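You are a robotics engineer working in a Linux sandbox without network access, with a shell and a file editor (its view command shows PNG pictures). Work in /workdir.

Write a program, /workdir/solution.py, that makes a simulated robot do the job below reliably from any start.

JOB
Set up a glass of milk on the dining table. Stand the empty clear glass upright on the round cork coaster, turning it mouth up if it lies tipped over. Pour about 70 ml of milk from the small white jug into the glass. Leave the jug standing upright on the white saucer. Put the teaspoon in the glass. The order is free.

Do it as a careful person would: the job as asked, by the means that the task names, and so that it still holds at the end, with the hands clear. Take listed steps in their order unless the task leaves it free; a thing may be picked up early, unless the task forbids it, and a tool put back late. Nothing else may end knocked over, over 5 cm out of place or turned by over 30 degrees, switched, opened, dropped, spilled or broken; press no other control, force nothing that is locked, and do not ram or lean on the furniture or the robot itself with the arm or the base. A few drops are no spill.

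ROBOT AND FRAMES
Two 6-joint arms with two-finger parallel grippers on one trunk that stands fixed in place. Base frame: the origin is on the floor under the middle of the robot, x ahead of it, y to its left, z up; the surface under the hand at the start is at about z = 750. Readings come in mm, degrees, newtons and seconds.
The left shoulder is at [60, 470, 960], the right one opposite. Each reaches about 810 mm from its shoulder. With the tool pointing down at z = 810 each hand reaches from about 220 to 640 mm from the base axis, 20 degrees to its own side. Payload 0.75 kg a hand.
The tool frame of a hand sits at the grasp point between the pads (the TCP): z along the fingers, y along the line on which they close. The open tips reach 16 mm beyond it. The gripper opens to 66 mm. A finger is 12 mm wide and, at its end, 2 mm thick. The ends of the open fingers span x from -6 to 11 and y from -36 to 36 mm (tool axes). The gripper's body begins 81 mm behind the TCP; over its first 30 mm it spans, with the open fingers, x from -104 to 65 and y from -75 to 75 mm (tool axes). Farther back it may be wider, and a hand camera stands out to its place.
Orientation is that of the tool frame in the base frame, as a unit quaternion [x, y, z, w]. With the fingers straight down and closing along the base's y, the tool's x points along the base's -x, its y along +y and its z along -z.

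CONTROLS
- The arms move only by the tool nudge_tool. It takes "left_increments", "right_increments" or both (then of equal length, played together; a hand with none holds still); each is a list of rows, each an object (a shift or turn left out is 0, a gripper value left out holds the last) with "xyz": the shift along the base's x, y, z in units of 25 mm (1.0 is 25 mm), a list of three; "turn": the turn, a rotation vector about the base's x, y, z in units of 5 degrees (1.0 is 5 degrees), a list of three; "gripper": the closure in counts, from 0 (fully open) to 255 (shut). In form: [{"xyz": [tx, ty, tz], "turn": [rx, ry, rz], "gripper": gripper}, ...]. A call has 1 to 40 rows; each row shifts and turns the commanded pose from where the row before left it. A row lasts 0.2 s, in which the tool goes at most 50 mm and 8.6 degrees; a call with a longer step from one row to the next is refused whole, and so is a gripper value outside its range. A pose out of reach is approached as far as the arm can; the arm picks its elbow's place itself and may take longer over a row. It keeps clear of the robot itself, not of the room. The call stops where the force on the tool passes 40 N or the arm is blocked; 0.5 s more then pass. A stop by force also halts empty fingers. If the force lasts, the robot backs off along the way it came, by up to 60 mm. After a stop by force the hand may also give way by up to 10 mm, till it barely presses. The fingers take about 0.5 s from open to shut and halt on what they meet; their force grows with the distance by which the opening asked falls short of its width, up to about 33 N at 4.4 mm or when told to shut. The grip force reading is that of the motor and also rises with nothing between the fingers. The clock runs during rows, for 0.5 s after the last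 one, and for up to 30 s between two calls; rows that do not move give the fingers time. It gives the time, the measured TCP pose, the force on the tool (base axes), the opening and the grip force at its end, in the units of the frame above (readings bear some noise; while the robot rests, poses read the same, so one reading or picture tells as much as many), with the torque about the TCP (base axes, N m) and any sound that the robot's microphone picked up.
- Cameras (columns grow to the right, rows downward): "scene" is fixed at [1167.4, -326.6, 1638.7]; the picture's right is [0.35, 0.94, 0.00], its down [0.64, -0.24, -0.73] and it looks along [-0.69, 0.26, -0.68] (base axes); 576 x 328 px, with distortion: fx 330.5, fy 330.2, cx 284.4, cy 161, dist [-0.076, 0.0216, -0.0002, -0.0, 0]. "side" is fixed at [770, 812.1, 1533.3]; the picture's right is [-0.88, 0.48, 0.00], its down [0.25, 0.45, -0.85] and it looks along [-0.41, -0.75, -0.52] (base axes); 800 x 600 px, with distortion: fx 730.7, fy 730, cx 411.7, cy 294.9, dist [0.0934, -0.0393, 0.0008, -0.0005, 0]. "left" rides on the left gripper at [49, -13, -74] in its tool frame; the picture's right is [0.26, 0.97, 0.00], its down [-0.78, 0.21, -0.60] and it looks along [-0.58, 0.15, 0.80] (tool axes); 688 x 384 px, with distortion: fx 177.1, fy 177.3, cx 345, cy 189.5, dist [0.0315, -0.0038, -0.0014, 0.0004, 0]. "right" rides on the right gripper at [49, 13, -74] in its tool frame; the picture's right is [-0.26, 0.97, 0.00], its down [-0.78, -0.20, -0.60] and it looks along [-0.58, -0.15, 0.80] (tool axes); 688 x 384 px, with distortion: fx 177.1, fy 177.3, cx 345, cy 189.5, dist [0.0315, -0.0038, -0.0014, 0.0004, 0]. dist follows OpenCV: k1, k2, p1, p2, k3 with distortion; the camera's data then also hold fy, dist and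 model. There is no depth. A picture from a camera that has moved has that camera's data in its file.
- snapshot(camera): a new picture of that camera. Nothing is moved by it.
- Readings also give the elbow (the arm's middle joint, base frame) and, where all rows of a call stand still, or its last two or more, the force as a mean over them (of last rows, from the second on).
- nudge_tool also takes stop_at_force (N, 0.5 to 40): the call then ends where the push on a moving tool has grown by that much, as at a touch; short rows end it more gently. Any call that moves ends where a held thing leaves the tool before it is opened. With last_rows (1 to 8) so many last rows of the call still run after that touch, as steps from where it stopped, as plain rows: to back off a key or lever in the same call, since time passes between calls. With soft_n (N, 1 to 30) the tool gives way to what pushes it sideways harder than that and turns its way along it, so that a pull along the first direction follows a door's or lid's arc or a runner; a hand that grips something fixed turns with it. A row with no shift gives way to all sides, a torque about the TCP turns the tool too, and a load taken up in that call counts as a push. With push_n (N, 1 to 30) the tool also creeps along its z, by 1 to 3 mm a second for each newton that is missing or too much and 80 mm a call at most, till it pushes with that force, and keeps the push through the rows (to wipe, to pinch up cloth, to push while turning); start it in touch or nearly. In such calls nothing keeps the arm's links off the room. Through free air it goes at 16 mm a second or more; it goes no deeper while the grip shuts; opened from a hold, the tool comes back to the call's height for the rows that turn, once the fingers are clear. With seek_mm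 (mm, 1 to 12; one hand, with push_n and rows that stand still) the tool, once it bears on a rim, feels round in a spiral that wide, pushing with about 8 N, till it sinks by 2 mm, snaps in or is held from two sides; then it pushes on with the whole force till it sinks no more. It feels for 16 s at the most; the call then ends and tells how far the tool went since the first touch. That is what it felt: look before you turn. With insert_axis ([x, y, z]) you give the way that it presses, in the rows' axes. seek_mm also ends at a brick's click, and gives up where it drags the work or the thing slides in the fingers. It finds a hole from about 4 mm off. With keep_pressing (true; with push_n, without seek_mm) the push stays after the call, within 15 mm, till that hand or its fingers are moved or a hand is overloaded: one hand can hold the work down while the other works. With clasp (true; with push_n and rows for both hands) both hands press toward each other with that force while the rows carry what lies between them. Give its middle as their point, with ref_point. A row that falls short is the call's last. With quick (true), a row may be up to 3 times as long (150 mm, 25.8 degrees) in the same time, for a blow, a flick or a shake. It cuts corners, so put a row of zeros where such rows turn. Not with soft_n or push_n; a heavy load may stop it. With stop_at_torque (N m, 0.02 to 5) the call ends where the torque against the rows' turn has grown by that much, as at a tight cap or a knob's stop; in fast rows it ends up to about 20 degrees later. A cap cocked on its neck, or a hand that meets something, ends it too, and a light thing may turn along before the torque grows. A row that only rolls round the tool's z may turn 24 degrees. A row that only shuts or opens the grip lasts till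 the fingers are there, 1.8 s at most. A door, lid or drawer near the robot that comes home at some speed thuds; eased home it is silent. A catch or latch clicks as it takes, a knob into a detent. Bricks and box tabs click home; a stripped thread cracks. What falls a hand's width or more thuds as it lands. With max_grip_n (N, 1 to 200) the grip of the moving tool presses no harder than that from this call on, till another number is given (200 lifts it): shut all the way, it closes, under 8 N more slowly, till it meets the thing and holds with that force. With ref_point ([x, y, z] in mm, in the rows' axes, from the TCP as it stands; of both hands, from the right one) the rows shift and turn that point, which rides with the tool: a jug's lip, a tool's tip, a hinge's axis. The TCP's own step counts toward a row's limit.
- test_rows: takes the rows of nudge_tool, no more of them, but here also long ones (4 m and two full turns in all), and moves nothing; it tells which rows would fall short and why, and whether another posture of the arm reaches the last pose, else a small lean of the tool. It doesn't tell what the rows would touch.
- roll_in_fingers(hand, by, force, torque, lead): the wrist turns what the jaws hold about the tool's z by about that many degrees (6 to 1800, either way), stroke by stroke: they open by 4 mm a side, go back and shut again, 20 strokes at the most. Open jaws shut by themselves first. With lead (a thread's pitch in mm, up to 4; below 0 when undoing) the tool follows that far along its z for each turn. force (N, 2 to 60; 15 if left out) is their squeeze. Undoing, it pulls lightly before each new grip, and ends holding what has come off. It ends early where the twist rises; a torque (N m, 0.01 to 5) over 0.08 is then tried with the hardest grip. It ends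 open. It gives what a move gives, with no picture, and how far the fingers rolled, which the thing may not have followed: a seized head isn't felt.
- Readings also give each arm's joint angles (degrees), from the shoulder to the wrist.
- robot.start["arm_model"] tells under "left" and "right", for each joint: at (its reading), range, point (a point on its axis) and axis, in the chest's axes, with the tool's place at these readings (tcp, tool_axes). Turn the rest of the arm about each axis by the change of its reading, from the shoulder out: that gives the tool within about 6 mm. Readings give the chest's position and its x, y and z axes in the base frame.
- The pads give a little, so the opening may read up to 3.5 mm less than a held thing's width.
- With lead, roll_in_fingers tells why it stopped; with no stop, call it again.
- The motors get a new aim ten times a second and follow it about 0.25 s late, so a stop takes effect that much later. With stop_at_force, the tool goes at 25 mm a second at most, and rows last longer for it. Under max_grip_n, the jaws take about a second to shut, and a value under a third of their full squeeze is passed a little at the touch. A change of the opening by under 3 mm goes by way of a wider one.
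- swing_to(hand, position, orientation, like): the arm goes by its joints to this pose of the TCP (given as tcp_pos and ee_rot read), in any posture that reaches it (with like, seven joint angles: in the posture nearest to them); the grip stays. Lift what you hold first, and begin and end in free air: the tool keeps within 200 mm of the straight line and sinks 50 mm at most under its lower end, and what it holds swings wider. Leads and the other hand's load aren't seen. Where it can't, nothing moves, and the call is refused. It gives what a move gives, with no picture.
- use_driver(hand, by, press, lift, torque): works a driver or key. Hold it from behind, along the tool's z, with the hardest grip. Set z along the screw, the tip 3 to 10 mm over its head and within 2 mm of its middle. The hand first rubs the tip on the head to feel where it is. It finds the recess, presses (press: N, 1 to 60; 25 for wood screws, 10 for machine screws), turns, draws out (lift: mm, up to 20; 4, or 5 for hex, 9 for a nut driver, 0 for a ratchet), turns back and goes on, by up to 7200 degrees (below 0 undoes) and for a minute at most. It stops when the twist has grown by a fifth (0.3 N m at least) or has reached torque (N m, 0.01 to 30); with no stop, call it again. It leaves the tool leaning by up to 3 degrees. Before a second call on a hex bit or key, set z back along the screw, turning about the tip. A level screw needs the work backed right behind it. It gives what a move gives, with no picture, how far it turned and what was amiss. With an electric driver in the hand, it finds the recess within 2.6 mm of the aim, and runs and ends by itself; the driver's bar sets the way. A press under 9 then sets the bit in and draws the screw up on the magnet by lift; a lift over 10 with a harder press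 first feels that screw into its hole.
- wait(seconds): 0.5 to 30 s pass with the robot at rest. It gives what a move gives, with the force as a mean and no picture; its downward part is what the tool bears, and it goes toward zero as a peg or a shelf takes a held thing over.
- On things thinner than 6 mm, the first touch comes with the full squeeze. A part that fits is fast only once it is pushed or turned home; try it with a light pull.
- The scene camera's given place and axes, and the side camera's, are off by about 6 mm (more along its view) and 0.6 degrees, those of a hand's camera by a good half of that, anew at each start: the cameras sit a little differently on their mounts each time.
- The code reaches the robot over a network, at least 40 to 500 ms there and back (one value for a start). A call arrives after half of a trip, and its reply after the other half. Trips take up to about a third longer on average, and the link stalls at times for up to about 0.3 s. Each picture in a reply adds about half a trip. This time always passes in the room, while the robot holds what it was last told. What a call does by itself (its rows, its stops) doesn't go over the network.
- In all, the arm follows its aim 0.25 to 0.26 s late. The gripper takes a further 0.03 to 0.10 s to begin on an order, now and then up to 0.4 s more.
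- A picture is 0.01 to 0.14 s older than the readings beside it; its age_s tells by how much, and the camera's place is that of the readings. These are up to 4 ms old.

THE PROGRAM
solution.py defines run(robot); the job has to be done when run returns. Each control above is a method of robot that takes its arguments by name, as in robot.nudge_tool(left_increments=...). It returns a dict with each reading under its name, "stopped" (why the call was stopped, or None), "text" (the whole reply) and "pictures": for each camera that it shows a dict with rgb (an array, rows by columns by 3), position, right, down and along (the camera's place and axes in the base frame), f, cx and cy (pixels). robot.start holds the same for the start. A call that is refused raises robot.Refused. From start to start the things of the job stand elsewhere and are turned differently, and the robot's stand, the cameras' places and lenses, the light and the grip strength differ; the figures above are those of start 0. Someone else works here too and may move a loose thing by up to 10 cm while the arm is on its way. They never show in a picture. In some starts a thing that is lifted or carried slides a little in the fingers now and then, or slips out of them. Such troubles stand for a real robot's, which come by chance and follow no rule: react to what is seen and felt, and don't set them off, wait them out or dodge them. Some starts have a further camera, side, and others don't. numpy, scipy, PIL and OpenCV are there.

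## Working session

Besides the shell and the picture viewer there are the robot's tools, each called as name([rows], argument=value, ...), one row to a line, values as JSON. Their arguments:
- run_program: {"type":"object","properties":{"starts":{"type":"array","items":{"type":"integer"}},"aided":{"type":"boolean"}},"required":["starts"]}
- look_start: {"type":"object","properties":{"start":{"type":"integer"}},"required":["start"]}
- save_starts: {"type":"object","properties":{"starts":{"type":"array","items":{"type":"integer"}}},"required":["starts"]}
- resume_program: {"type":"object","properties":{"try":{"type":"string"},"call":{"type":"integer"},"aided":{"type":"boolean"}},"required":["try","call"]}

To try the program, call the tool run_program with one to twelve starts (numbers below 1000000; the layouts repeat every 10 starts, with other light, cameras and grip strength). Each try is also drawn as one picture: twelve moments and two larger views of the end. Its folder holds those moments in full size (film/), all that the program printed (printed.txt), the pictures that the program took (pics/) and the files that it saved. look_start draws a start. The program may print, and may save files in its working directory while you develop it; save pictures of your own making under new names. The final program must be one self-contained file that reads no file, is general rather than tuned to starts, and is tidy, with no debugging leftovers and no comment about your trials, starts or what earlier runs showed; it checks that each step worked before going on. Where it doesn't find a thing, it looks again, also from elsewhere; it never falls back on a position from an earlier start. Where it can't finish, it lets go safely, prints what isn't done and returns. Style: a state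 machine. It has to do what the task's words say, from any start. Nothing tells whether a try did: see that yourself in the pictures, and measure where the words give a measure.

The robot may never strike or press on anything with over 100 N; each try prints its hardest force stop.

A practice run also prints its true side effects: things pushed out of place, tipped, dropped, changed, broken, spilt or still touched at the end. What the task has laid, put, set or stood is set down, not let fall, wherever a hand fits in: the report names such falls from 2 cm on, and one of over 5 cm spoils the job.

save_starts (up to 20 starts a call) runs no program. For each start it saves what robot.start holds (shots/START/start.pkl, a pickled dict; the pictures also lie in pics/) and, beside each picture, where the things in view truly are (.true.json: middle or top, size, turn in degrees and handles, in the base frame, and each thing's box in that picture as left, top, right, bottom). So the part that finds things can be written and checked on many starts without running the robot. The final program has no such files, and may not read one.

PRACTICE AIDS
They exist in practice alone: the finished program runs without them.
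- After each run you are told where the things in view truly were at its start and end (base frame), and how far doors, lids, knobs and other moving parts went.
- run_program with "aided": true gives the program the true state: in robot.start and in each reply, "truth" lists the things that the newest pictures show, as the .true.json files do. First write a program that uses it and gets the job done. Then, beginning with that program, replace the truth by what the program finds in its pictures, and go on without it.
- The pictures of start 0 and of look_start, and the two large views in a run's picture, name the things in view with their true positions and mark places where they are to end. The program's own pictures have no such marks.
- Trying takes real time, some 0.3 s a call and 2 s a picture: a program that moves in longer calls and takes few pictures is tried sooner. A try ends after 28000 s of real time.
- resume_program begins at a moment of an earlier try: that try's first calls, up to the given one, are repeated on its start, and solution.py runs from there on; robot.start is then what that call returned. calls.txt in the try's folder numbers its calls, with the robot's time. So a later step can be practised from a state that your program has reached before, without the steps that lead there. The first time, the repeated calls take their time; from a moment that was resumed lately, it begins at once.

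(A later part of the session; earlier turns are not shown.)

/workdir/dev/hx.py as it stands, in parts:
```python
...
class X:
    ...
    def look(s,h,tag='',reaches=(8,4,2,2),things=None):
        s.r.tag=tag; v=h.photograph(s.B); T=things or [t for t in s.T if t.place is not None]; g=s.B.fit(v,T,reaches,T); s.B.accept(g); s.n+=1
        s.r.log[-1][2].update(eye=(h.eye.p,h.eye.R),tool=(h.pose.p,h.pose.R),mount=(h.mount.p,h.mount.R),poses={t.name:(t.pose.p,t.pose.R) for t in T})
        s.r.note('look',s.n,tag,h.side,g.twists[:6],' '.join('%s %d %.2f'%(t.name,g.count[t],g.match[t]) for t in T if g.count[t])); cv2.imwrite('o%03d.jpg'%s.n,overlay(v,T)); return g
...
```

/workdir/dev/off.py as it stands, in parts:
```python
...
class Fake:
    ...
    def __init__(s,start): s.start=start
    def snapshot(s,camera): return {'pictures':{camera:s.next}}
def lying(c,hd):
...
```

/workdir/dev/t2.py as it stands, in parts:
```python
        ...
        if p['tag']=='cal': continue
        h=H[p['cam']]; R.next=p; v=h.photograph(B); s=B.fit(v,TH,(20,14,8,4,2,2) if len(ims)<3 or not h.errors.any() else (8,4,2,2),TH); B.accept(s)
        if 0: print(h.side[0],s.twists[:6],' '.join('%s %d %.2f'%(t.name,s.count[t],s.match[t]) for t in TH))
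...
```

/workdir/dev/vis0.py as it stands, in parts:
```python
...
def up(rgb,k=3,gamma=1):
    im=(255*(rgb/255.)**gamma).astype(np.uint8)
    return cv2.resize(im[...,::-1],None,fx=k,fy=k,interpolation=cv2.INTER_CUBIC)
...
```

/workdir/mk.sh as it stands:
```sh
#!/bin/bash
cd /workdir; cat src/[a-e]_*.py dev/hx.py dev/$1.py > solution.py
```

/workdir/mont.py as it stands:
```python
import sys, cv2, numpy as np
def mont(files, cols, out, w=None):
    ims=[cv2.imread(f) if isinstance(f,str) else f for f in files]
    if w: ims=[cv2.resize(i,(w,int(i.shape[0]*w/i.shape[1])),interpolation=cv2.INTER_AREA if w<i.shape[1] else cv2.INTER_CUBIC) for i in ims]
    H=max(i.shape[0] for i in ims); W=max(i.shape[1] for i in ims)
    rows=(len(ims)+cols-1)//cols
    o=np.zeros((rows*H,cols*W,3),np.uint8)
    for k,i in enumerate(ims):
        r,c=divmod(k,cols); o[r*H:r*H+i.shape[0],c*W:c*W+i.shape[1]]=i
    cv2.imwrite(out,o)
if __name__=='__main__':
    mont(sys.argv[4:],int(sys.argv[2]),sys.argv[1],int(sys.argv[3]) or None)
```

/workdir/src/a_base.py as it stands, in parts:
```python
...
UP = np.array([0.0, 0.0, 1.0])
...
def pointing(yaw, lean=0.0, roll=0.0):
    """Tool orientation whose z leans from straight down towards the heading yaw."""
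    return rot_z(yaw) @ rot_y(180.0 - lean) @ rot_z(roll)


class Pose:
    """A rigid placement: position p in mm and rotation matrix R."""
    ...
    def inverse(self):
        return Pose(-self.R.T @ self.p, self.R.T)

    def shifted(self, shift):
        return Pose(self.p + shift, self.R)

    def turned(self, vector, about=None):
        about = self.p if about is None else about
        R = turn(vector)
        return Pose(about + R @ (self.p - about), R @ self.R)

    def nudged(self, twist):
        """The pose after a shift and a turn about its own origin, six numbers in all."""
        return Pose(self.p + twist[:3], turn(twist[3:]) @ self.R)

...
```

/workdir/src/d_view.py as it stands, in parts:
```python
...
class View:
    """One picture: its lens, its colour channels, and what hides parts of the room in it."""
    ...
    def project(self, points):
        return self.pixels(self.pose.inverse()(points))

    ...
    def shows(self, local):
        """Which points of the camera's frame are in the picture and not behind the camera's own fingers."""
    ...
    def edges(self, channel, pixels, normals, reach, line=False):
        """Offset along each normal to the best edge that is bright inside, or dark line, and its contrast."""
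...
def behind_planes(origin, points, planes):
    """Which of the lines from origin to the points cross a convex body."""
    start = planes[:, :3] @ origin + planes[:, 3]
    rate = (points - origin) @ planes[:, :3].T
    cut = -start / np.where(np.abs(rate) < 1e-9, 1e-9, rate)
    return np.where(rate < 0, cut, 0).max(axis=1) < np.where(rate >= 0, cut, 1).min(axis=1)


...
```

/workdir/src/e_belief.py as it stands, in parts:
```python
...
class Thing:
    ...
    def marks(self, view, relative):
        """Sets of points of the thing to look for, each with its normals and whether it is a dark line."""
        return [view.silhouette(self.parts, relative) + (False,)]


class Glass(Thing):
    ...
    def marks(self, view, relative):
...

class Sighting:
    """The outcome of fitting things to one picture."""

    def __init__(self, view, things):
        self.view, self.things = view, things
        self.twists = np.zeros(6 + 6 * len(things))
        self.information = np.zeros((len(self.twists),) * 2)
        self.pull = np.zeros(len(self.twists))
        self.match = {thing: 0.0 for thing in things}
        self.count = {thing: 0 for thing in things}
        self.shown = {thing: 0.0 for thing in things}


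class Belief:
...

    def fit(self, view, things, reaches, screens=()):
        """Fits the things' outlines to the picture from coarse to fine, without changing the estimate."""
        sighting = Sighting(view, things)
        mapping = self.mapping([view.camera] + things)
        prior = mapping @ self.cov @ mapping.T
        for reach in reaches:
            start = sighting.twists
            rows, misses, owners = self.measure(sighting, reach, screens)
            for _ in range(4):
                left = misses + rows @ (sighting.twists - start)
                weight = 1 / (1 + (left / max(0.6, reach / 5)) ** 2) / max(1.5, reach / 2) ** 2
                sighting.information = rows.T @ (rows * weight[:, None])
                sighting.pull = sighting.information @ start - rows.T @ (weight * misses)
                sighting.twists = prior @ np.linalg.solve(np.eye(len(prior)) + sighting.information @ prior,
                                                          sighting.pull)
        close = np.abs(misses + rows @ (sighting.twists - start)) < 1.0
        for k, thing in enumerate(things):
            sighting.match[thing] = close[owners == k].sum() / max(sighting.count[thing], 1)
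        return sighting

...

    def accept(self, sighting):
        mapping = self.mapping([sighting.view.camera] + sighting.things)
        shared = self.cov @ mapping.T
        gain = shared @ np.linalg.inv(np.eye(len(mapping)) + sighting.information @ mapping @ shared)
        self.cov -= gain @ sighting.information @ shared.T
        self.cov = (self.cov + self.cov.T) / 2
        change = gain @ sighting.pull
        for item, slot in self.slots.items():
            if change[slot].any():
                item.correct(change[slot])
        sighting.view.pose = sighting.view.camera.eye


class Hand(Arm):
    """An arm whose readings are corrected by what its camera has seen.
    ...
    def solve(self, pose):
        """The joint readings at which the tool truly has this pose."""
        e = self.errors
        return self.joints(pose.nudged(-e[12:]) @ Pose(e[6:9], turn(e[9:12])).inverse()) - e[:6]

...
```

```bash
cd /workdir; cut -c1-220 runs/006_start6/notes.txt | head -34; cd dev; python - <<'E'
from off import *
h=Hand(Fake(pickle.load(open('/workdir/shots/1/start.pkl','rb'))),'left')
for p in ([330,170,1090],[400,170,1050],[420,170,1000]):
  for yaw in (-50,-65,-80):
    for lean in (30,40,55,100): print(p,yaw,lean,h.solve(Pose(p,pointing(yaw,lean,0))).round())
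E
```

```text
[0 0s] swing left [  0.  -22.8 105.3   0.   47.4   0. ] 33.411590517050186
[1 2s]    left err [ 0.5  0.7 -4.9  0.1  1.   0.2] -> 0 [ 0.5  0.7 -4.9  0.1  1.   0.2] bias [ 0.  -0.4 -0.1 -0.2 -0.4  0.1] w 66.0 0.1
[5 6s] mount [-2.8  0.8  5.4  0.1  0.   0.2] 0.8695652173913043
[5 6s] swing right [  0.  -22.8 105.3   0.   47.4   0. ] 33.411590517050186
[6 9s]    right err [-1.  -0.8 -1.7  0.7  0.8  0.6] -> 0 [-1.  -0.8 -1.7  0.7  0.8  0.6] bias [ 1.  -0.2  0.2 -2.2 -0.9  1.9] w 65.9 0.1
[10 13s] mount [ 4.4  2.7 -4.8 -0.3  0.3 -0.5] 0.8623188405797102
[10 13s] swing right [ 29.3  -2.4  95.3 -10.   87.   89.9] 33.98742737569296
[11 16s]    right err [ 0.9 -3.5  1.2 -2.2 -2.1 -0.2] -> 0 [ 0.9 -3.5  1.2 -2.2 -2.1 -0.2] bias [-0.1  0.5 -0.7  0.8 -0.2  0.3] w 65.7 0.0
[12 16s] look 1 survey right [ 2.5  3.9  0.7 -1.  -1.9  1.2] saucer 89 1.00 jug 124 0.90
[12 16s] swing right [39.1 12.6 84.9  1.3 84.1 40. ] 36.87439773189277
[13 20s]    right err [-0.7  0.7 -2.9  0.6  0.3 -0.7] -> 0 [-0.7  0.7 -2.9  0.6  0.3 -0.7] bias [ 0.   0.5 -1.3  0.1  0.6 -0.1] w 65.7 0.0
[14 20s] look 2 survey right [ 2.1 -0.2 -1.3 -0.  -0.6 -0.1] saucer 80 1.00 coaster 67 0.97 jug 207 1.00 glass 66 0.79 tin 38 0.58
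[14 20s] swing right [ 29.2  -6.1 117.7  10.6  40.7  73.9] 26.71732323794292
[15 22s]    right err [ 0.4  0.4  0.8 -0.6  0.  -0.2] -> 0 [ 0.4  0.4  0.8 -0.6  0.  -0.2] bias [-0.3  0.4 -0.9  1.2  0.1 -1.3] w 65.7 0.1
[16 22s] look 3 survey right [-1.2 -1.2  1.1  0.  -0.1  0.5] saucer 90 1.00 jug 181 0.87 glass 93 0.59 spoon 2 1.00 tin 111 0.77
[16 22s] swing left [-40.2  11.5  76.9  -0.   91.5  19.8] 29.459500197610424
[17 26s]    left err [ 0.  -0.5 -3.1 -0.4  0.1 -0. ] -> 0 [ 0.  -0.5 -3.1 -0.4  0.1 -0. ] bias [-0.1 -0.4 -0.8  0.2  0.4  0. ] w 65.8 0.1
[18 26s] look 4 survey left [-0.8 -1.5 -5.2  0.6 -0.5 -0.8] saucer 50 1.00 coaster 26 0.58 glass 55 0.73 spoon 50 0.98 tin 63 0.67
[18 26s] swing left [-49.2  19.1  75.    0.8  75.8 -10.2] 45.05941681235127
[19 28s]    left err [ 0.2 -0.7 -1.9  0.3  0.2 -0.3] -> 0 [ 0.2 -0.7 -1.9  0.3  0.2 -0.3] bias [-0.1 -0.8 -0.4  0.2  0.1 -0.2] w 65.8 0.1
[20 28s] look 5 survey left [ 3.5  1.9  1.8  0.2  0.4 -0. ] saucer 20 1.00 coaster 100 0.78 glass 39 0.46 spoon 52 0.98 tin 72 0.65
[20 28s] swing left [-39.1   5.  104.1 -15.6  42.6 -61.1] 28.5714956207606
[21 31s]    left err [-1.  -0.2  1.9  0.7 -0.1  0. ] -> 0 [-1.  -0.2  1.9  0.7 -0.1  0. ] bias [ 0.3 -0.7  0.  -1.1 -0.6  1. ] w 65.8 0.1
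[22 31s] look 6 survey left [-0.8 -1.4 -0.2  0.2 -0.6 -0.1] saucer 32 1.00 coaster 42 0.98 glass 70 0.56 spoon 61 1.00 tin 111 0.68
[22 31s] swing left [ -46.   -24.3  136.7 -152.3    8.4  152.1] -5.620194076588122
[22 31s] Traceback (most recent call last):
  File "solution.py", line 765, in run
    try: experiment(x)
         ~~~~~~~~~~^^^
  File "solution.py", line 776, in experiment
    x.swing(L,Pose([330,170,1090],pointing(-50,75,0)),0)
    ~~~~~~~^^^^^^^^^^^^^^^^^^^^^^^^^^^^^^^^^^^^^^^^^^^^^
  File "solution.py", line 730, in swing
    q0,q1=h.wanted,h.solve(pose); s.r.note('swing',h.side,q1,h.slack(q1)); assert h.slack(q1)>-3; n=2
[330, 170, 1090] -50 30 [-47. -11. 101.  -2.  60.   3.]
[330, 170, 1090] -50 40 [-47. -16. 110.  -3.  46.   4.]
[330, 170, 1090] -50 55 [-47. -22. 122.  -7.  24.   8.]
[330, 170, 1090] -50 100 [ -46.  -13.  147. -175.   55.  177.]
[330, 170, 1090] -65 30 [-43. -10. 100. -12.  62.  26.]
[330, 170, 1090] -65 40 [-40. -14. 109. -20.  50.  33.]
[330, 170, 1090] -65 55 [-37. -19. 121. -42.  35.  54.]
[330, 170, 1090] -65 100 [ -33.  -10.  144. -144.   62.  155.]
[330, 170, 1090] -80 30 [-39.  -7.  97. -21.  68.  46.]
[330, 170, 1090] -80 40 [-35. -11. 105. -32.  59.  55.]
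[330, 170, 1090] -80 55 [-30. -14. 116. -54.  51.  76.]
[330, 170, 1090] -80 100 [ -24.   -3.  137. -122.   74.  142.]
[400, 170, 1050] -50 30 [-39.  -1.  98.  -7.  54.  14.]
[400, 170, 1050] -50 40 [-38.  -5. 107. -12.  40.  19.]
[400, 170, 1050] -50 55 [-37.  -9. 119. -35.  19.  41.]
[400, 170, 1050] -50 100 [ -35.    4.  139. -164.   64.  170.]
[400, 170, 1050] -65 30 [-35.   1.  96. -17.  58.  36.]
[400, 170, 1050] -65 40 [-33.  -3. 104. -28.  47.  46.]
[400, 170, 1050] -65 55 [-29.  -6. 116. -56.  35.  73.]
[400, 170, 1050] -65 100 [ -25.    7.  134. -138.   70.  155.]
[400, 170, 1050] -80 30 [-32.   4.  92. -24.  65.  55.]
[400, 170, 1050] -80 40 [-29.   1.  99. -36.  58.  65.]
[400, 170, 1050] -80 55 [-24.  -1. 109. -60.  52.  87.]
[400, 170, 1050] -80 100 [ -19.   13.  126. -119.   79.  144.]
[420, 170, 1000] -50 30 [-37.   4. 102.  -9.  45.  18.]
[420, 170, 1000] -50 40 [-36.   0. 110. -17.  31.  26.]
[420, 170, 1000] -50 55 [-34.  -2. 122. -63.  14.  71.]
[420, 170, 1000] -50 100 [ -33.   16.  137. -162.   74.  172.]
[420, 170, 1000] -65 30 [-33.   6.  99. -20.  50.  41.]
[420, 170, 1000] -65 40 [-31.   3. 107. -34.  40.  55.]
[420, 170, 1000] -65 55 [-28.   1. 118. -69.  32.  89.]
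[420, 170, 1000] -65 100 [ -24.   19.  131. -138.   77.  160.]
[420, 170, 1000] -80 30 [-30.   9.  95. -27.  58.  60.]
[420, 170, 1000] -80 40 [-27.   7. 102. -41.  52.  73.]
[420, 170, 1000] -80 55 [-23.   6. 111. -66.  49.  97.]
[420, 170, 1000] -80 100 [ -18.   23.  122. -119.   83.  150.]
```

```bash
cd /workdir; sed -i 's/Pose(\[330,170,1090\],pointing(-50,75,0))/Pose([370,120,1100],pointing(-65,57,0))/' dev/e4.py; ./mk.sh e4
```

```text
(no output)
```

run_program(starts=[6], aided=true)

```text
start 6: the program ran to its end; ended at 133 s after 126 calls; force stops 0; side effects: none; picture: runs/007_start6/film.png
truly, at the start (base frame, mm): tumbler middle [479.0, -86.0, 788.0], turned 82.0 degrees; coaster top [338.0, 3.0, 756.0], turned -60.0 degrees; milk jug middle [362.0, -296.0, 800.0], turned 108.0 degrees; saucer top [543.0, -270.0, 756.0], turned -91.0 degrees; teaspoon middle [578.0, 70.0, 757.0], turned 74.0 degrees; lid middle [600.0, -100.0, 857.0], turned 0.0 degrees
truly, at the end (base frame, mm): tumbler middle [339.0, 6.0, 802.0], turned 19.0 degrees; coaster top [338.0, 3.0, 756.0], turned -60.0 degrees; milk jug middle [362.0, -296.0, 800.0], turned 108.0 degrees; saucer top [543.0, -270.0, 756.0], turned -91.0 degrees; teaspoon middle [578.0, 70.0, 757.0], turned 74.0 degrees; coaster middle [338.0, 3.0, 753.0], turned -60.0 degrees; lid middle [600.0, -100.0, 857.0], turned 0.0 degrees; tea tin middle [600.0, -100.0, 806.0], turned 0.0 degrees; saucer middle [543.0, -270.0, 760.0], turned -91.0 degrees
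s.path(h,h.true_pose(h.wanted).line_to(pose,step,angle),within,**kw)
    ~~~~~~^^^^^^^^^^^^^^^^^^^^^^^^^^^^^^^^^^^^^^^^^^^^^^^^^^^^^^^^^^^^^^
  File "solution.py", line 743, in path
    Q=[h.solve(p) for p in poses]; assert min(h.slack(q) for q in Q)>-5,Q
                                          ^^^^^^^^^^^^^^^^^^^^^^^^^^^^^
AssertionError: [array([ 53.8,  56.1,  29.1,   4.9,  99. , -32.6]), array([ 53.8,  57. ,  25.1,   5. , 102.1, -32.4]), array([ 53.8,  59. ,  19. ,   5. , 106.4, -32.2]), array([ 53.8,  62. ,  10.9,   5.2, 111.7, -31.8]), array([ 53.8,  61. ,  10.9,   5.2, 112.8, -31.7])]
```

```bash
cd /workdir; d=$(ls -d runs/* | tail -1); echo $d; grep -v hull $d/notes.txt | tail -n +48 | cut -c1-200
```

```text
runs/007_start6
[55 67s]    right err [-0.1 -0.1 -0.7  0.3  0.7  0.2] -> 0 [-0.1 -0.1 -0.7  0.3  0.7  0.2] bias [ 0.3 -1.8 -2.2 -0.8  1.  -0.1] w 24.0 0.0
[58 69s] swing left [-14.   14.6 118.2 -65.   54.9 119.2] 40.94266977680523
[59 72s]    left err [-0.6 -0.4  0.8  0.1  0.  -0.3] -> 0 [-0.6 -0.4  0.8  0.1  0.  -0.3] bias [-0.  -0.5 -0.6  0.4 -0.1 -0.5] w 65.8 0.0
[60 72s] look 29  left [ 2.4 -0.4  2.7 -0.3 -0.3  0.3] saucer 36 0.78 coaster 63 0.44 jug 49 0.24 glass 59 0.54 spoon 93 0.82 tin 50 0.36
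[60 72s] swing right [ 70.6  23.  103.4 -81.3  66.5  31.6] 42.99650614062321
[64 79s]    right err [-0.8  7.  21.2  2.  -0.7  0.5] -> 3 [-0.  -0.1  0.4 -0.1 -0.3 -0.4] bias [ 0.   0.3 -0.8 -0.7  0.8  1.2] w 65.9 0.0
[65 79s] look 30 pre right [-1.5 -0.5  1.5  0.2  0.4 -0.2] coaster 47 0.83 glass 195 0.36 spoon 13 1.00 tin 116 0.41
[69 84s]    right err [-2.4 -0.2 -0.8  0.2  0.4  0.6] -> 3 [-0.2  0.7 -0.5  0.2  0.1 -0.1] bias [-0.   0.4 -1.2 -0.7  1.4  0.9] w 65.9 0.0
[70 84s] look 31 pre right [-1.8 -0.1 -1.5 -0.  -0.1 -0.1] glass 152 0.42 spoon 48 0.58 tin 116 0.20
[77 91s]    right err [ 0.3 -1.5 -1.3 -0.3 -0.3 -0. ] -> 5 [-0.1  0.7  1.2  0.4 -0.3  0.2] bias [-0.   0.3 -1.6 -0.4  1.4  0.3] w 29.8 0.1
[78 91s] look 32 pre right [-0.9  0.1  0.5 -0.  -0.  -0.2] coaster 1 1.00 glass 170 0.41 spoon 4 0.25 tin 128 0.16
[79 91s] look 33  left [-0.2 -0.2  0.3  0.   0.  -0. ] saucer 36 0.75 coaster 62 0.52 jug 51 0.12 glass 59 0.59 spoon 91 0.86 tin 49 0.39
[81 93s]    right err [-0.2 -0.2  1.2  0.1 -0.1 -0. ] -> 1 [ 0.8 -0.2  0.2  0.2  0.  -0.1] bias [-0.1  0.5 -1.7 -0.4  1.3  0.3] w 29.8 0.0
[83 96s]    right err [-0.4 -1.3  0.2  0.2 -0.1 -0.2] -> 1 [ 0.5  0.1  0.1 -0.4 -0.1  0.2] bias [-0.1  0.6 -2.  -0.3  1.2  0.3] w 29.8 0.1
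[84 96s] look 34 at right [ 0.1 -0.3  0.  -0.  -0.2 -0.1] glass 214 0.41 spoon 10 0.30 tin 151 0.09
[85 96s] look 35  left [ 0.2  0.1  0.2 -0.   0.  -0. ] saucer 36 0.69 coaster 62 0.48 jug 51 0.10 glass 59 0.63 spoon 91 0.82 tin 49 0.37
[85 96s]    TRUE tumbler [479.0, -86.0, 788.0] yaw 82.0 tilt 87 | est [480.3 -84.7 786.2] yaw 179.8 tilt 87.1
[86 97s]    right err [ 5.1  0.8  4.1 -0.5 -1.1  0.4] -> 0 [ 5.1  0.8  4.1 -0.5 -1.1  0.4] bias [-0.1  0.6 -2.  -0.3  1.2  0.3] w 5.7 32.8
[87 97s] look 36 held right [ 0.9 -2.4 -1.9 -0.3 -0.2 -0. ] coaster 59 0.80 glass 188 0.53 tin 152 0.20
[88 97s] look 37  left [-0.1 -0.   0.1  0.  -0.   0. ] saucer 36 0.75 coaster 62 0.45 jug 51 0.16 glass 58 0.57 spoon 91 0.80 tin 49 0.33
[88 97s]    TRUE tumbler [480.0, -86.0, 790.0] yaw 70.0 tilt 82 | est [483.  -88.5 786.7] yaw -173.9 tilt 79.2
[88 97s] [ 4.2 27.2 89.9] [[ 0.   1.  -0. ]
 [ 1.  -0.   0.1]
 [ 0.1 -0.  -1. ]]
[90 101s]    right err [-0.4  0.  -8.5 -0.5  0.5  0.1] -> 1 [-0.3 -0.1  0.2 -0.3  0.3 -0. ] bias [-0.  -0.3 -1.7 -0.5  1.6  0.8] w 4.0 32.9
[91 101s] look 38 held right [ 0.7  0.6  0.4  0.5  0.1 -0. ] coaster 119 0.56 glass 215 0.43 spoon 15 0.80 tin 140 0.21
[92 101s] look 39  left [0.2 0.2 0.2 0.  0.  0.1] saucer 36 0.61 coaster 62 0.50 jug 51 0.22 glass 58 0.26 spoon 91 0.82 tin 49 0.37
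[92 101s]    TRUE tumbler [458.0, -87.0, 823.0] yaw 54.0 tilt 73 | est [459.3 -90.8 825.6] yaw -177.6 tilt 71.8
[92 101s] [ 9.  31.8 81.5] [[0.015, 0.999, -0.042], [0.999, -0.013, 0.033], [0.032, -0.043, -0.999]]
[98 109s]    right err [-3.  -4.9 -2.6 -1.   1.4 -0.8] -> 5 [ 0.5  1.9  0.9  0.3 -0.2 -0.1] bias [ 0.3 -1.2 -1.  -1.1 -0.4  0.2] w 4.0 32.8
[99 109s] look 40 held right [-1.9 -0.8  0.9 -0.1 -0.2  0.1] coaster 104 0.37 glass 210 0.57 spoon 15 0.93 tin 211 0.73
[100 109s] look 41  left [-0.5  0.1  0.4  0.  -0.  -0. ] saucer 37 1.00 coaster 62 0.48 jug 52 0.15 glass 65 0.45 spoon 91 0.79 tin 49 0.39
[100 109s]    TRUE tumbler [397.0, -55.0, 844.0] yaw 19.0 tilt 3 | est [400.5 -56.7 848.6] yaw 178.9 tilt 3.1
[100 109s] [ 5.3 30.1 81.5] [[0.015, 1.0, 0.0], [0.998, -0.015, 0.06], [0.06, -0.001, -0.998]]
[102 113s]    right err [-1.8 -0.   1.   0.3 -0.3 -0.1] -> 1 [ 0.4 -0.1  0.2  0.2  0.  -0.1] bias [ 0.2  0.  -3.2 -1.   1.1  0. ] w 4.0 33.6
[103 113s] look 42 held right [ 0.7  1.3 -1.7  0.1 -0.1 -0.5] coaster 133 0.68 glass 216 0.56 spoon 48 0.85 tin 49 0.43
[104 113s] look 43  left [ 0.6 -0.  -0.2  0.  -0.  -0. ] saucer 37 1.00 coaster 62 0.29 jug 52 0.10 glass 65 0.48 spoon 91 0.78 tin 49 0.33
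[104 113s]    TRUE tumbler [338.0, 6.0, 821.0] yaw 19.0 tilt 1 | est [342.4   6.  824.4] yaw 177.9 tilt 0.1
[108 117s]    right err [ 1.9  1.3  3.6  0.2 -0.1  0.1] -> 3 [-0.7  0.4  0.4 -0.  -0.1  0.3] bias [ 0.2 -0.9 -2.4 -1.1  0.7  0.6] w 4.0 33.6
[109 118s]     down low 10.2 lag 3.2 [ 1.3 -0.4  3.2  0.1  0.1 -0.1] [-12.4, -16.7, -1.0]
[110 119s]     down low 8.0 lag 4.3 [ 2.3  0.3  4.3  0.5 -0.1 -0.1] [-3.8, -6.5, 1.7]
[111 120s]     down low 5.0 lag 4.5 [ 2.6  1.1  4.5  0.5 -0.2 -0.2] [3.9, 6.2, 2.5]
[112 120s]     down low 2.6 lag 5.1 [ 2.7  0.6  5.1  0.5 -0.2 -0.2] [7.5, 11.2, 6.0]
[113 121s]     down low 2.5 lag 8.0 [ 2.8  0.7  8.   0.5 -0.2 -0.2] [-3.1, -3.8, 6.2]
[114 121s] look 44 down right [ 0.2  0.2  0.4  0.   0.1 -0.2] coaster 135 0.87 glass 216 0.59 spoon 40 0.85 tin 32 0.47
[115 121s] look 45  left [ 0.2 -0.1 -0.  -0.  -0.   0. ] saucer 37 1.00 coaster 62 0.48 jug 52 0.02 glass 68 0.43 spoon 91 0.80 tin 49 0.35
[115 121s]    TRUE tumbler [340.0, 5.0, 802.0] yaw 19.0 tilt 1 | est [343.7   5.  805.9] yaw 177.7 tilt 0.5
[116 123s]    right err [ 2.8  0.4  8.   0.5 -0.2 -0.2] -> 0 [ 2.8  0.4  8.   0.5 -0.2 -0.2] bias [ 0.2 -0.9 -2.4 -1.1  0.7  0.6] w 23.7 0.1
[117 123s] look 46 open right [ 0.4 -0.1  0.   0.   0.1 -0.1] coaster 134 0.85 glass 213 0.40 spoon 40 0.85 tin 33 0.45
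[117 123s]    TRUE tumbler [339.0, 6.0, 802.0] yaw 19.0 tilt 0 | est [342.5   5.  802. ] yaw 177.7 tilt 0.0
[123 130s]    right err [ 2.   1.6  7.4  0.6 -0.3 -0.4] -> 5 [-1.2  0.1 -2.2 -0.2  0.2  0.1] bias [ 0.3 -0.  -2.1 -1.3  0.4  0.3] w 23.7 0.1
[124 130s] look 47  right [ 0.3 -0.3 -0.5  0.2  0.1  0.3] coaster 116 0.87 glass 154 0.47 spoon 51 0.90 tin 116 0.64
[125 130s] look 48  left [ 0.  -0.3 -0.   0.  -0.1  0. ] saucer 37 1.00 coaster 62 0.40 jug 52 0.29 glass 69 0.39 spoon 91 0.77 tin 49 0.37
[125 130s]    TRUE tumbler [339.0, 6.0, 802.0] yaw 19.0 tilt 0 | est [342.4   5.2 802. ] yaw 177.7 tilt 0.0
[126 133s] Traceback (most recent call last):
  File "solution.py", line 765, in run
    try: experiment(x)
         ~~~~~~~~~~^^^
  File "solution.py", line 798, in experiment
    x.glide(R,R.pose.shifted([0,0,60]))
    ~~~~~~~^^^^^^^^^^^^^^^^^^^^^^^^^^^^
  File "solution.py", line 741, in glide
    s.path(h,h.true_pose(h.wanted).line_to(pose,step,angle),within,**kw)
    ~~~~~~^^^^^^^^^^^^^^^^^^^^^^^^^^^^^^^^^^^^^^^^^^^^^^^^^^^^^^^^^^^^^^
  File "solution.py", line 743, in path
    Q=[h.solve(p) for p in poses]; assert min(h.slack(q) for q in Q)>-5,Q
                                          ^^^^^^^^^^^^^^^^^^^^^^^^^^^^^
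AssertionError: [array([ 53.8,  56.1,  29.1,   4.9,  99. , -32.6]), array([ 53.8,  57. ,  25.1,   5. , 102.1, -32.4]), array([ 53.8,  59. ,  19. ,   5. , 106.4, -32.2]), array([ 53.8,  62. ,  10.9,   
```

```bash
cd /workdir; d=runs/007_start6; python mont.py viz/a.png 2 1100 $d/o030.jpg $d/o032.jpg $d/o036.jpg $d/o035.jpg $d/o042.jpg $d/o045.jpg
```

```text
(no output)
```

View /workdir/viz/a.png

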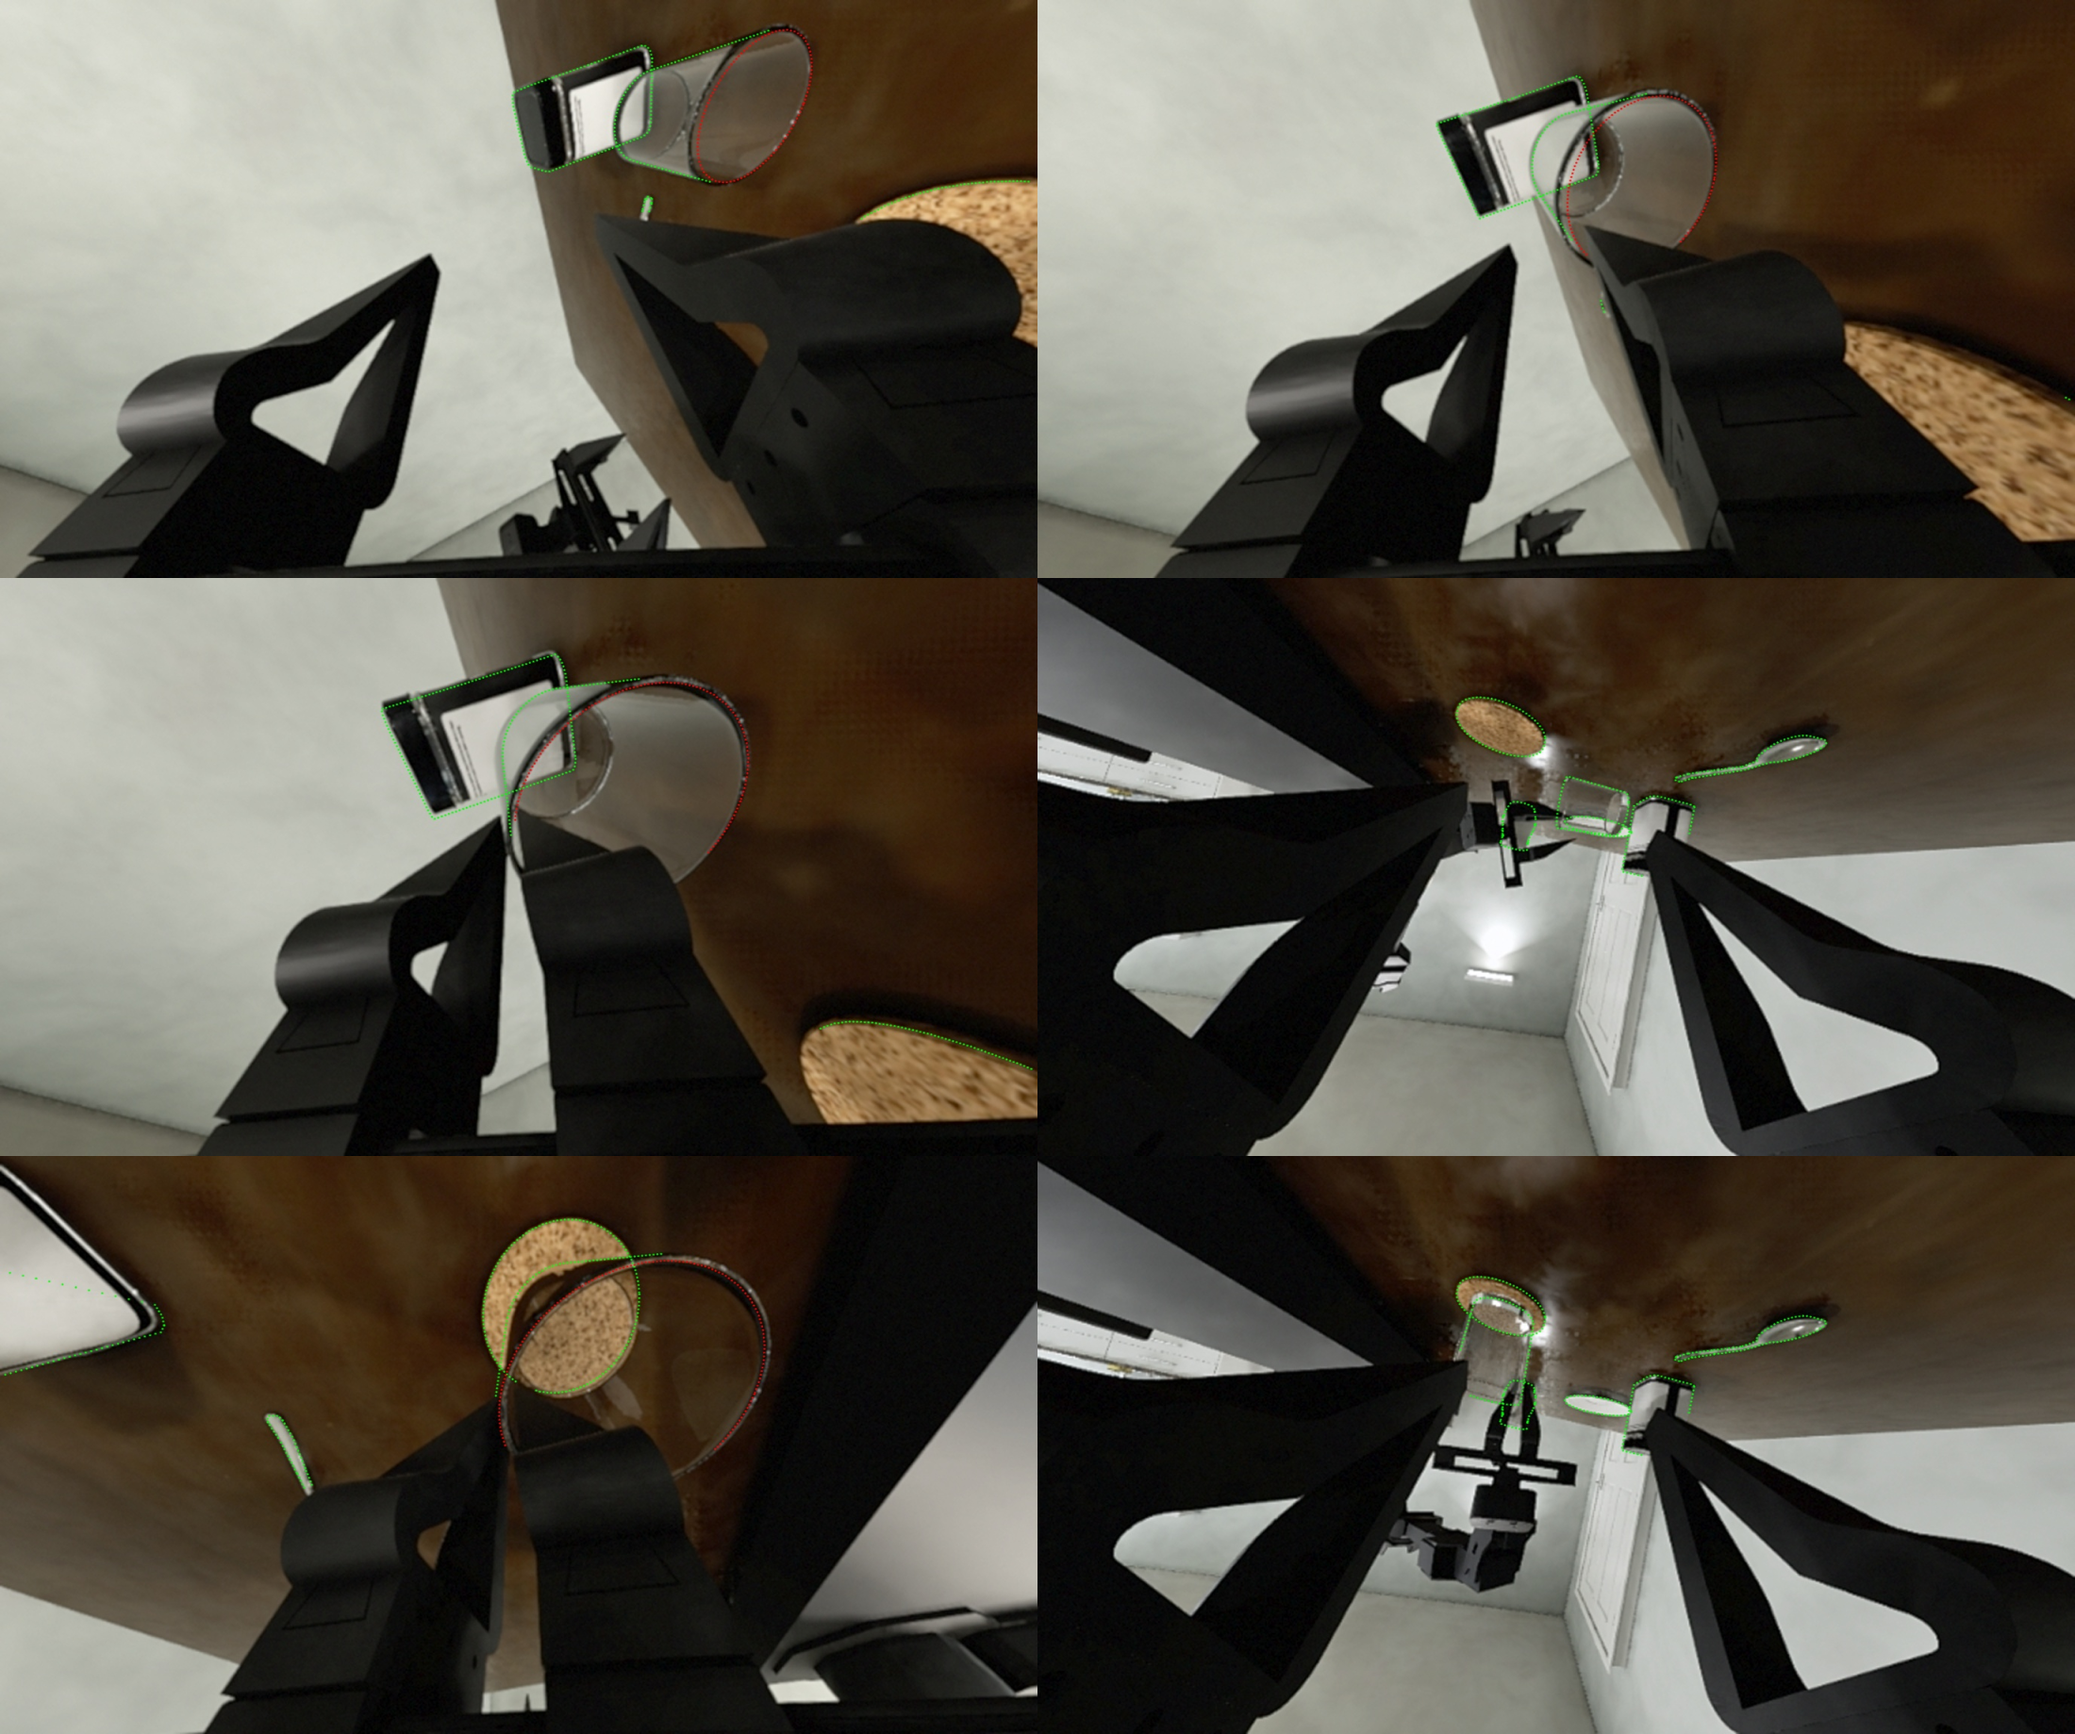

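```bash
cd /workdir/dev; cat > t5.py <<'E'
from off import *
L=pickle.load(open('/workdir/runs/007_start6/log.pkl','rb'))
S=[(r,c) for t,r,c in L if t=='hull' and c and c['call']=='snapshot' and 'eye' in c][:22]
class C: pass
xs=np.arange(-130,100,3.); ys=np.arange(-100,101,3.); zs=np.arange(-300,30,3.)
G=np.stack(np.meshgrid(xs,ys,zs,indexing='ij'),-1); occ=np.ones(G.shape[:3],bool); ims=[]
for (r1,c1),(r2,c2) in list(zip(S[::2],S[1::2]))[:8]:
    c=C(); c.eye=Pose(*c2['eye']); c.mount=Pose(*c2['mount']); c.width=66; v=View(r2['pictures']['left'],c); T=Pose(*c1['tool'])
    g=v.rgb.astype(float); dark=(g.mean(2)<110); dark=cv2.dilate(dark.astype(np.uint8),np.ones((2,2)))>0
    uv=v.project(T(G.reshape(-1,3))).round().astype(int); occ&=dark[np.clip(uv[:,1],0,383),np.clip(uv[:,0],0,687)].reshape(occ.shape)
    ims.append(up(v.rgb[::-1,::-1][40:260,230:460],2))
def pr(m,a,b):
    im=cv2.resize((255-200*m.T).astype(np.uint8),None,fx=4,fy=4,interpolation=0); im=cv2.cvtColor(im,8)
    for x in range(-300,101,25):
        u=int((x-a[0])/3*4); cv2.line(im,(u,0),(u,999),(0,200,0)); cv2.putText(im,str(x),(u,10),0,.3,(0,0,255)); w=int((x-b[0])/3*4); cv2.line(im,(0,w),(999,w),(0,200,0)); cv2.putText(im,str(x),(0,w),0,.3,(0,0,255))
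    return im
ims+=[pr(occ.any(1),xs,zs),pr(occ.any(0),ys,zs),pr(occ[:,:,zs>-150].any(2),xs,ys)]
mont(ims,4,'/workdir/viz/a.png')
E
python t5.py
```

```text
(no output)
```

View /workdir/viz/a.png

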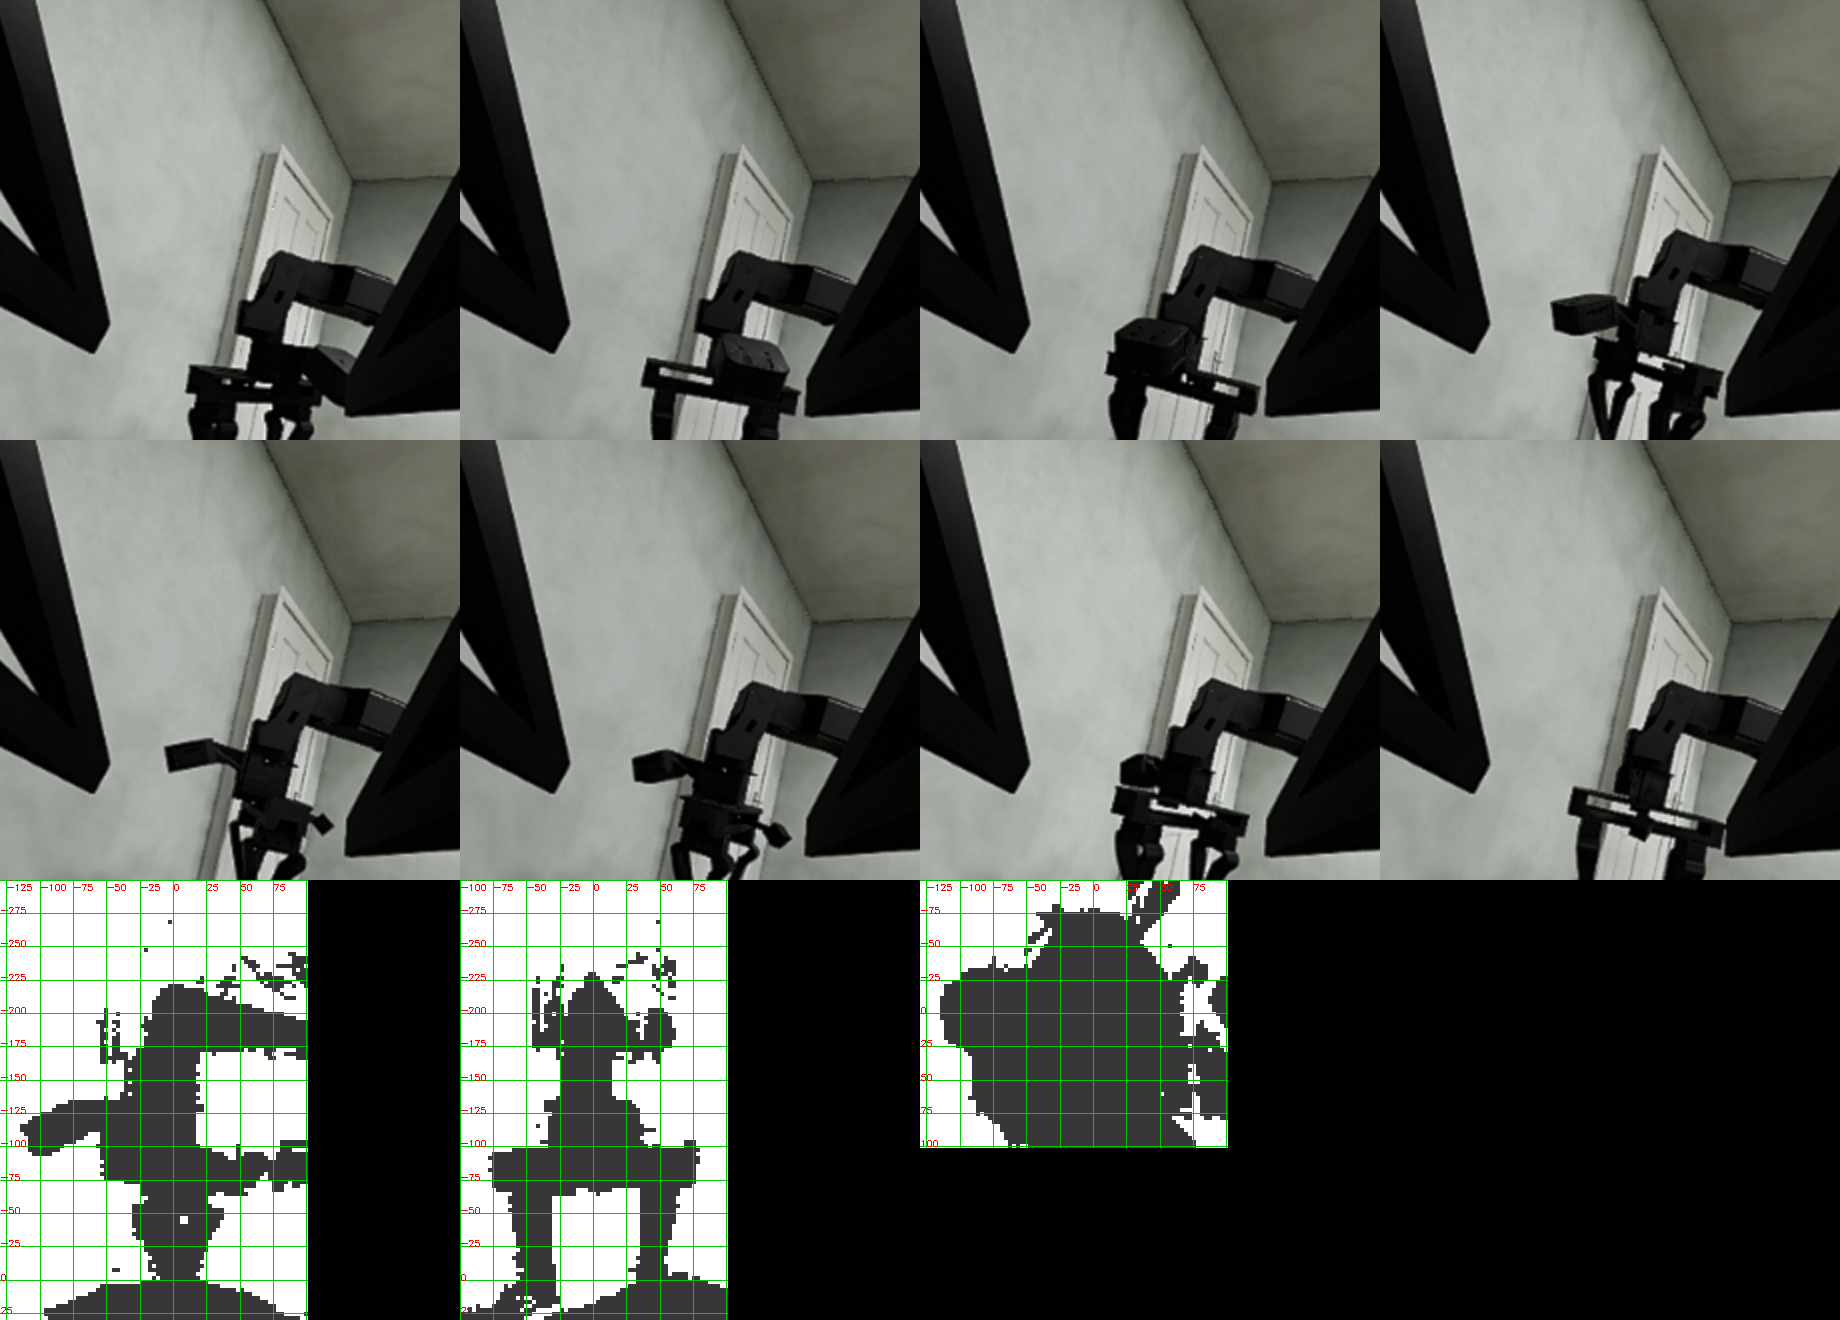

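```bash
cd /workdir; python - <<'E'
s=open('src/e_belief.py').read()
a=s.index("    def fit(self"); b=s.index("    def accept(")
s=s[:a]+'''    def fit(self, view, things, screens=()):
        """Fits the things' outlines to the picture from coarse to fine, without changing the estimate."""
        sighting = Sighting(view, things)
        mapping = self.mapping([view.camera] + things)
        prior = mapping @ self.cov @ mapping.T
        for narrowing in (1.0, 0.6, 0.3, 0.1, 0.0):
            start = sighting.twists
            rows, misses, reaches, owners = self.measure(sighting, prior * narrowing ** 2, screens)
            for _ in range(4):
                left = misses + rows @ (sighting.twists - start)
                weight = 1 / (1 + (left / np.maximum(0.6, reaches / 4)) ** 2) / np.maximum(1.5, reaches / 2) ** 2
                sighting.information = rows.T @ (rows * weight[:, None])
                sighting.pull = sighting.information @ start - rows.T @ (weight * misses)
                sighting.twists = prior @ np.linalg.solve(np.eye(len(prior)) + sighting.information @ prior,
                                                          sighting.pull)
        close = np.abs(misses + rows @ (sighting.twists - start)) < 1.0
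        for k, thing in enumerate(things):
            sighting.match[thing] = close[owners == k].sum() / max(sighting.count[thing], 1)
        return sighting

    @staticmethod
    def measure(sighting, doubt, screens):
        """Each found edge's miss, and how it changes with the twists of the camera and the things.

        Misses are counted in pixels, or in 0.7 mm where a thing is so near that this is more."""
        view, twists = sighting.view, sighting.twists
        pivot = view.camera.pose.p
        eye = view.pose.turned(twists[3:6], pivot).shifted(twists[:3])
        back = eye.inverse()
        rows, notes = [np.zeros((0, len(twists)))], [np.zeros((0, 3))]
        for k, thing in enumerate(sighting.things):
            pose = thing.pose.nudged(twists[6 * k + 6:6 * k + 12])
            sighting.count[thing], whole = 0, 0
            for points, normals, line in thing.marks(view, back @ pose):
                points, whole = pose(points), whole + len(points)
                seen = view.shows(back(points)) & ~screened(eye.p, points, [s for s in screens if s is not thing])
                sighting.count[thing] += seen.sum()
                if not seen.any():
                    continue
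                points, normals = points[seen], normals[seen]
                pixels = view.pixels(back(points))
                slope = np.stack([((view.pixels(back(points + 0.1 * axis)) - pixels) * normals).sum(axis=1) / 0.1
                                  for axis in np.eye(3)], axis=1)
                scale = np.maximum(1.0, 0.7 * np.linalg.norm(slope, axis=1, keepdims=True))
                slope /= scale
                block = np.zeros((len(points), len(twists)))
                block[:, :6] = -np.c_[slope, np.radians(np.cross(points - pivot, slope))]
                block[:, 6 * k + 6:6 * k + 12] = np.c_[slope, np.radians(np.cross(points - pose.p, slope))]
                reach = np.clip(np.round(3 * np.sqrt(abs(np.mean(((block @ doubt) * block).sum(axis=1))))), 2, 24)
                offset, contrast = view.edges(thing.channel, pixels, normals * scale, reach, line)
                found = contrast > thing.contrast
                rows.append(block[found])
                notes.append(np.c_[-offset, np.full(len(offset), reach), np.full(len(offset), k)][found])
            sighting.shown[thing] = sighting.count[thing] / max(whole, 1)
        return (np.vstack(rows), *np.vstack(notes).T)

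'''+s[b:]
s=s.replace('''class Sighting:''','''def screened(eye, points, things):
    """Which points have one of the opaque things between them and the eye."""
    hidden = np.zeros(len(points), bool)
    for thing in things:
        if thing.opaque:
            inside = thing.pose.inverse()
            hidden |= behind_planes(inside(eye), inside(points + 4 * UP), thing.planes)
    return hidden


class Sighting:''')
open('src/e_belief.py','w').write(s)
s=open('dev/hx.py').read().replace("s.B.fit(v,T,reaches,T)","s.B.fit(v,T,T)"); open('dev/hx.py','w').write(s)
s=open('dev/t2.py').read().replace("B.fit(v,TH,(20,14,8,4,2,2) if len(ims)<3 or not h.errors.any() else (8,4,2,2),TH)","B.fit(v,TH,TH)"); open('dev/t2.py','w').write(s)
E
cd dev; cat > t6.py <<'E'
from off import *
L=pickle.load(open('/workdir/runs/007_start6/log.pkl','rb'))
class C: pass
V=[]; w={}
for t,r,c in L:
    if 'time_s' in r: w={s:r[s+'_gripper_width'] for s in('left','right')}
    if c and 'eye' in c:
        side=c['kw']['camera']; k=C(); k.eye=Pose(*c['eye']); k.mount=Pose(*c['mount']); k.width=w[side]; V.append((View(r['pictures'][side],k),Pose(*c['poses']['glass'])))
ims=[]
for n in (30,32,34,38,42,46,47,45):
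    v,G=V[n-1]; uv=v.project(G([0,0,70])); r=75*177/ (v.pose.inverse()(G([0,0,80]))[2]); px=620; M=np.array([[px/2/r,0,px/2-uv[0]*px/2/r],[0,px/2/r,px/2-uv[1]*px/2/r]])
    ims.append(cv2.warpAffine(up(v.rgb,1,.55),M,(px,px),flags=cv2.INTER_CUBIC))
mont(ims,4,'/workdir/viz/a.png',500)
E
python t6.py
```

```text
(no output)
```

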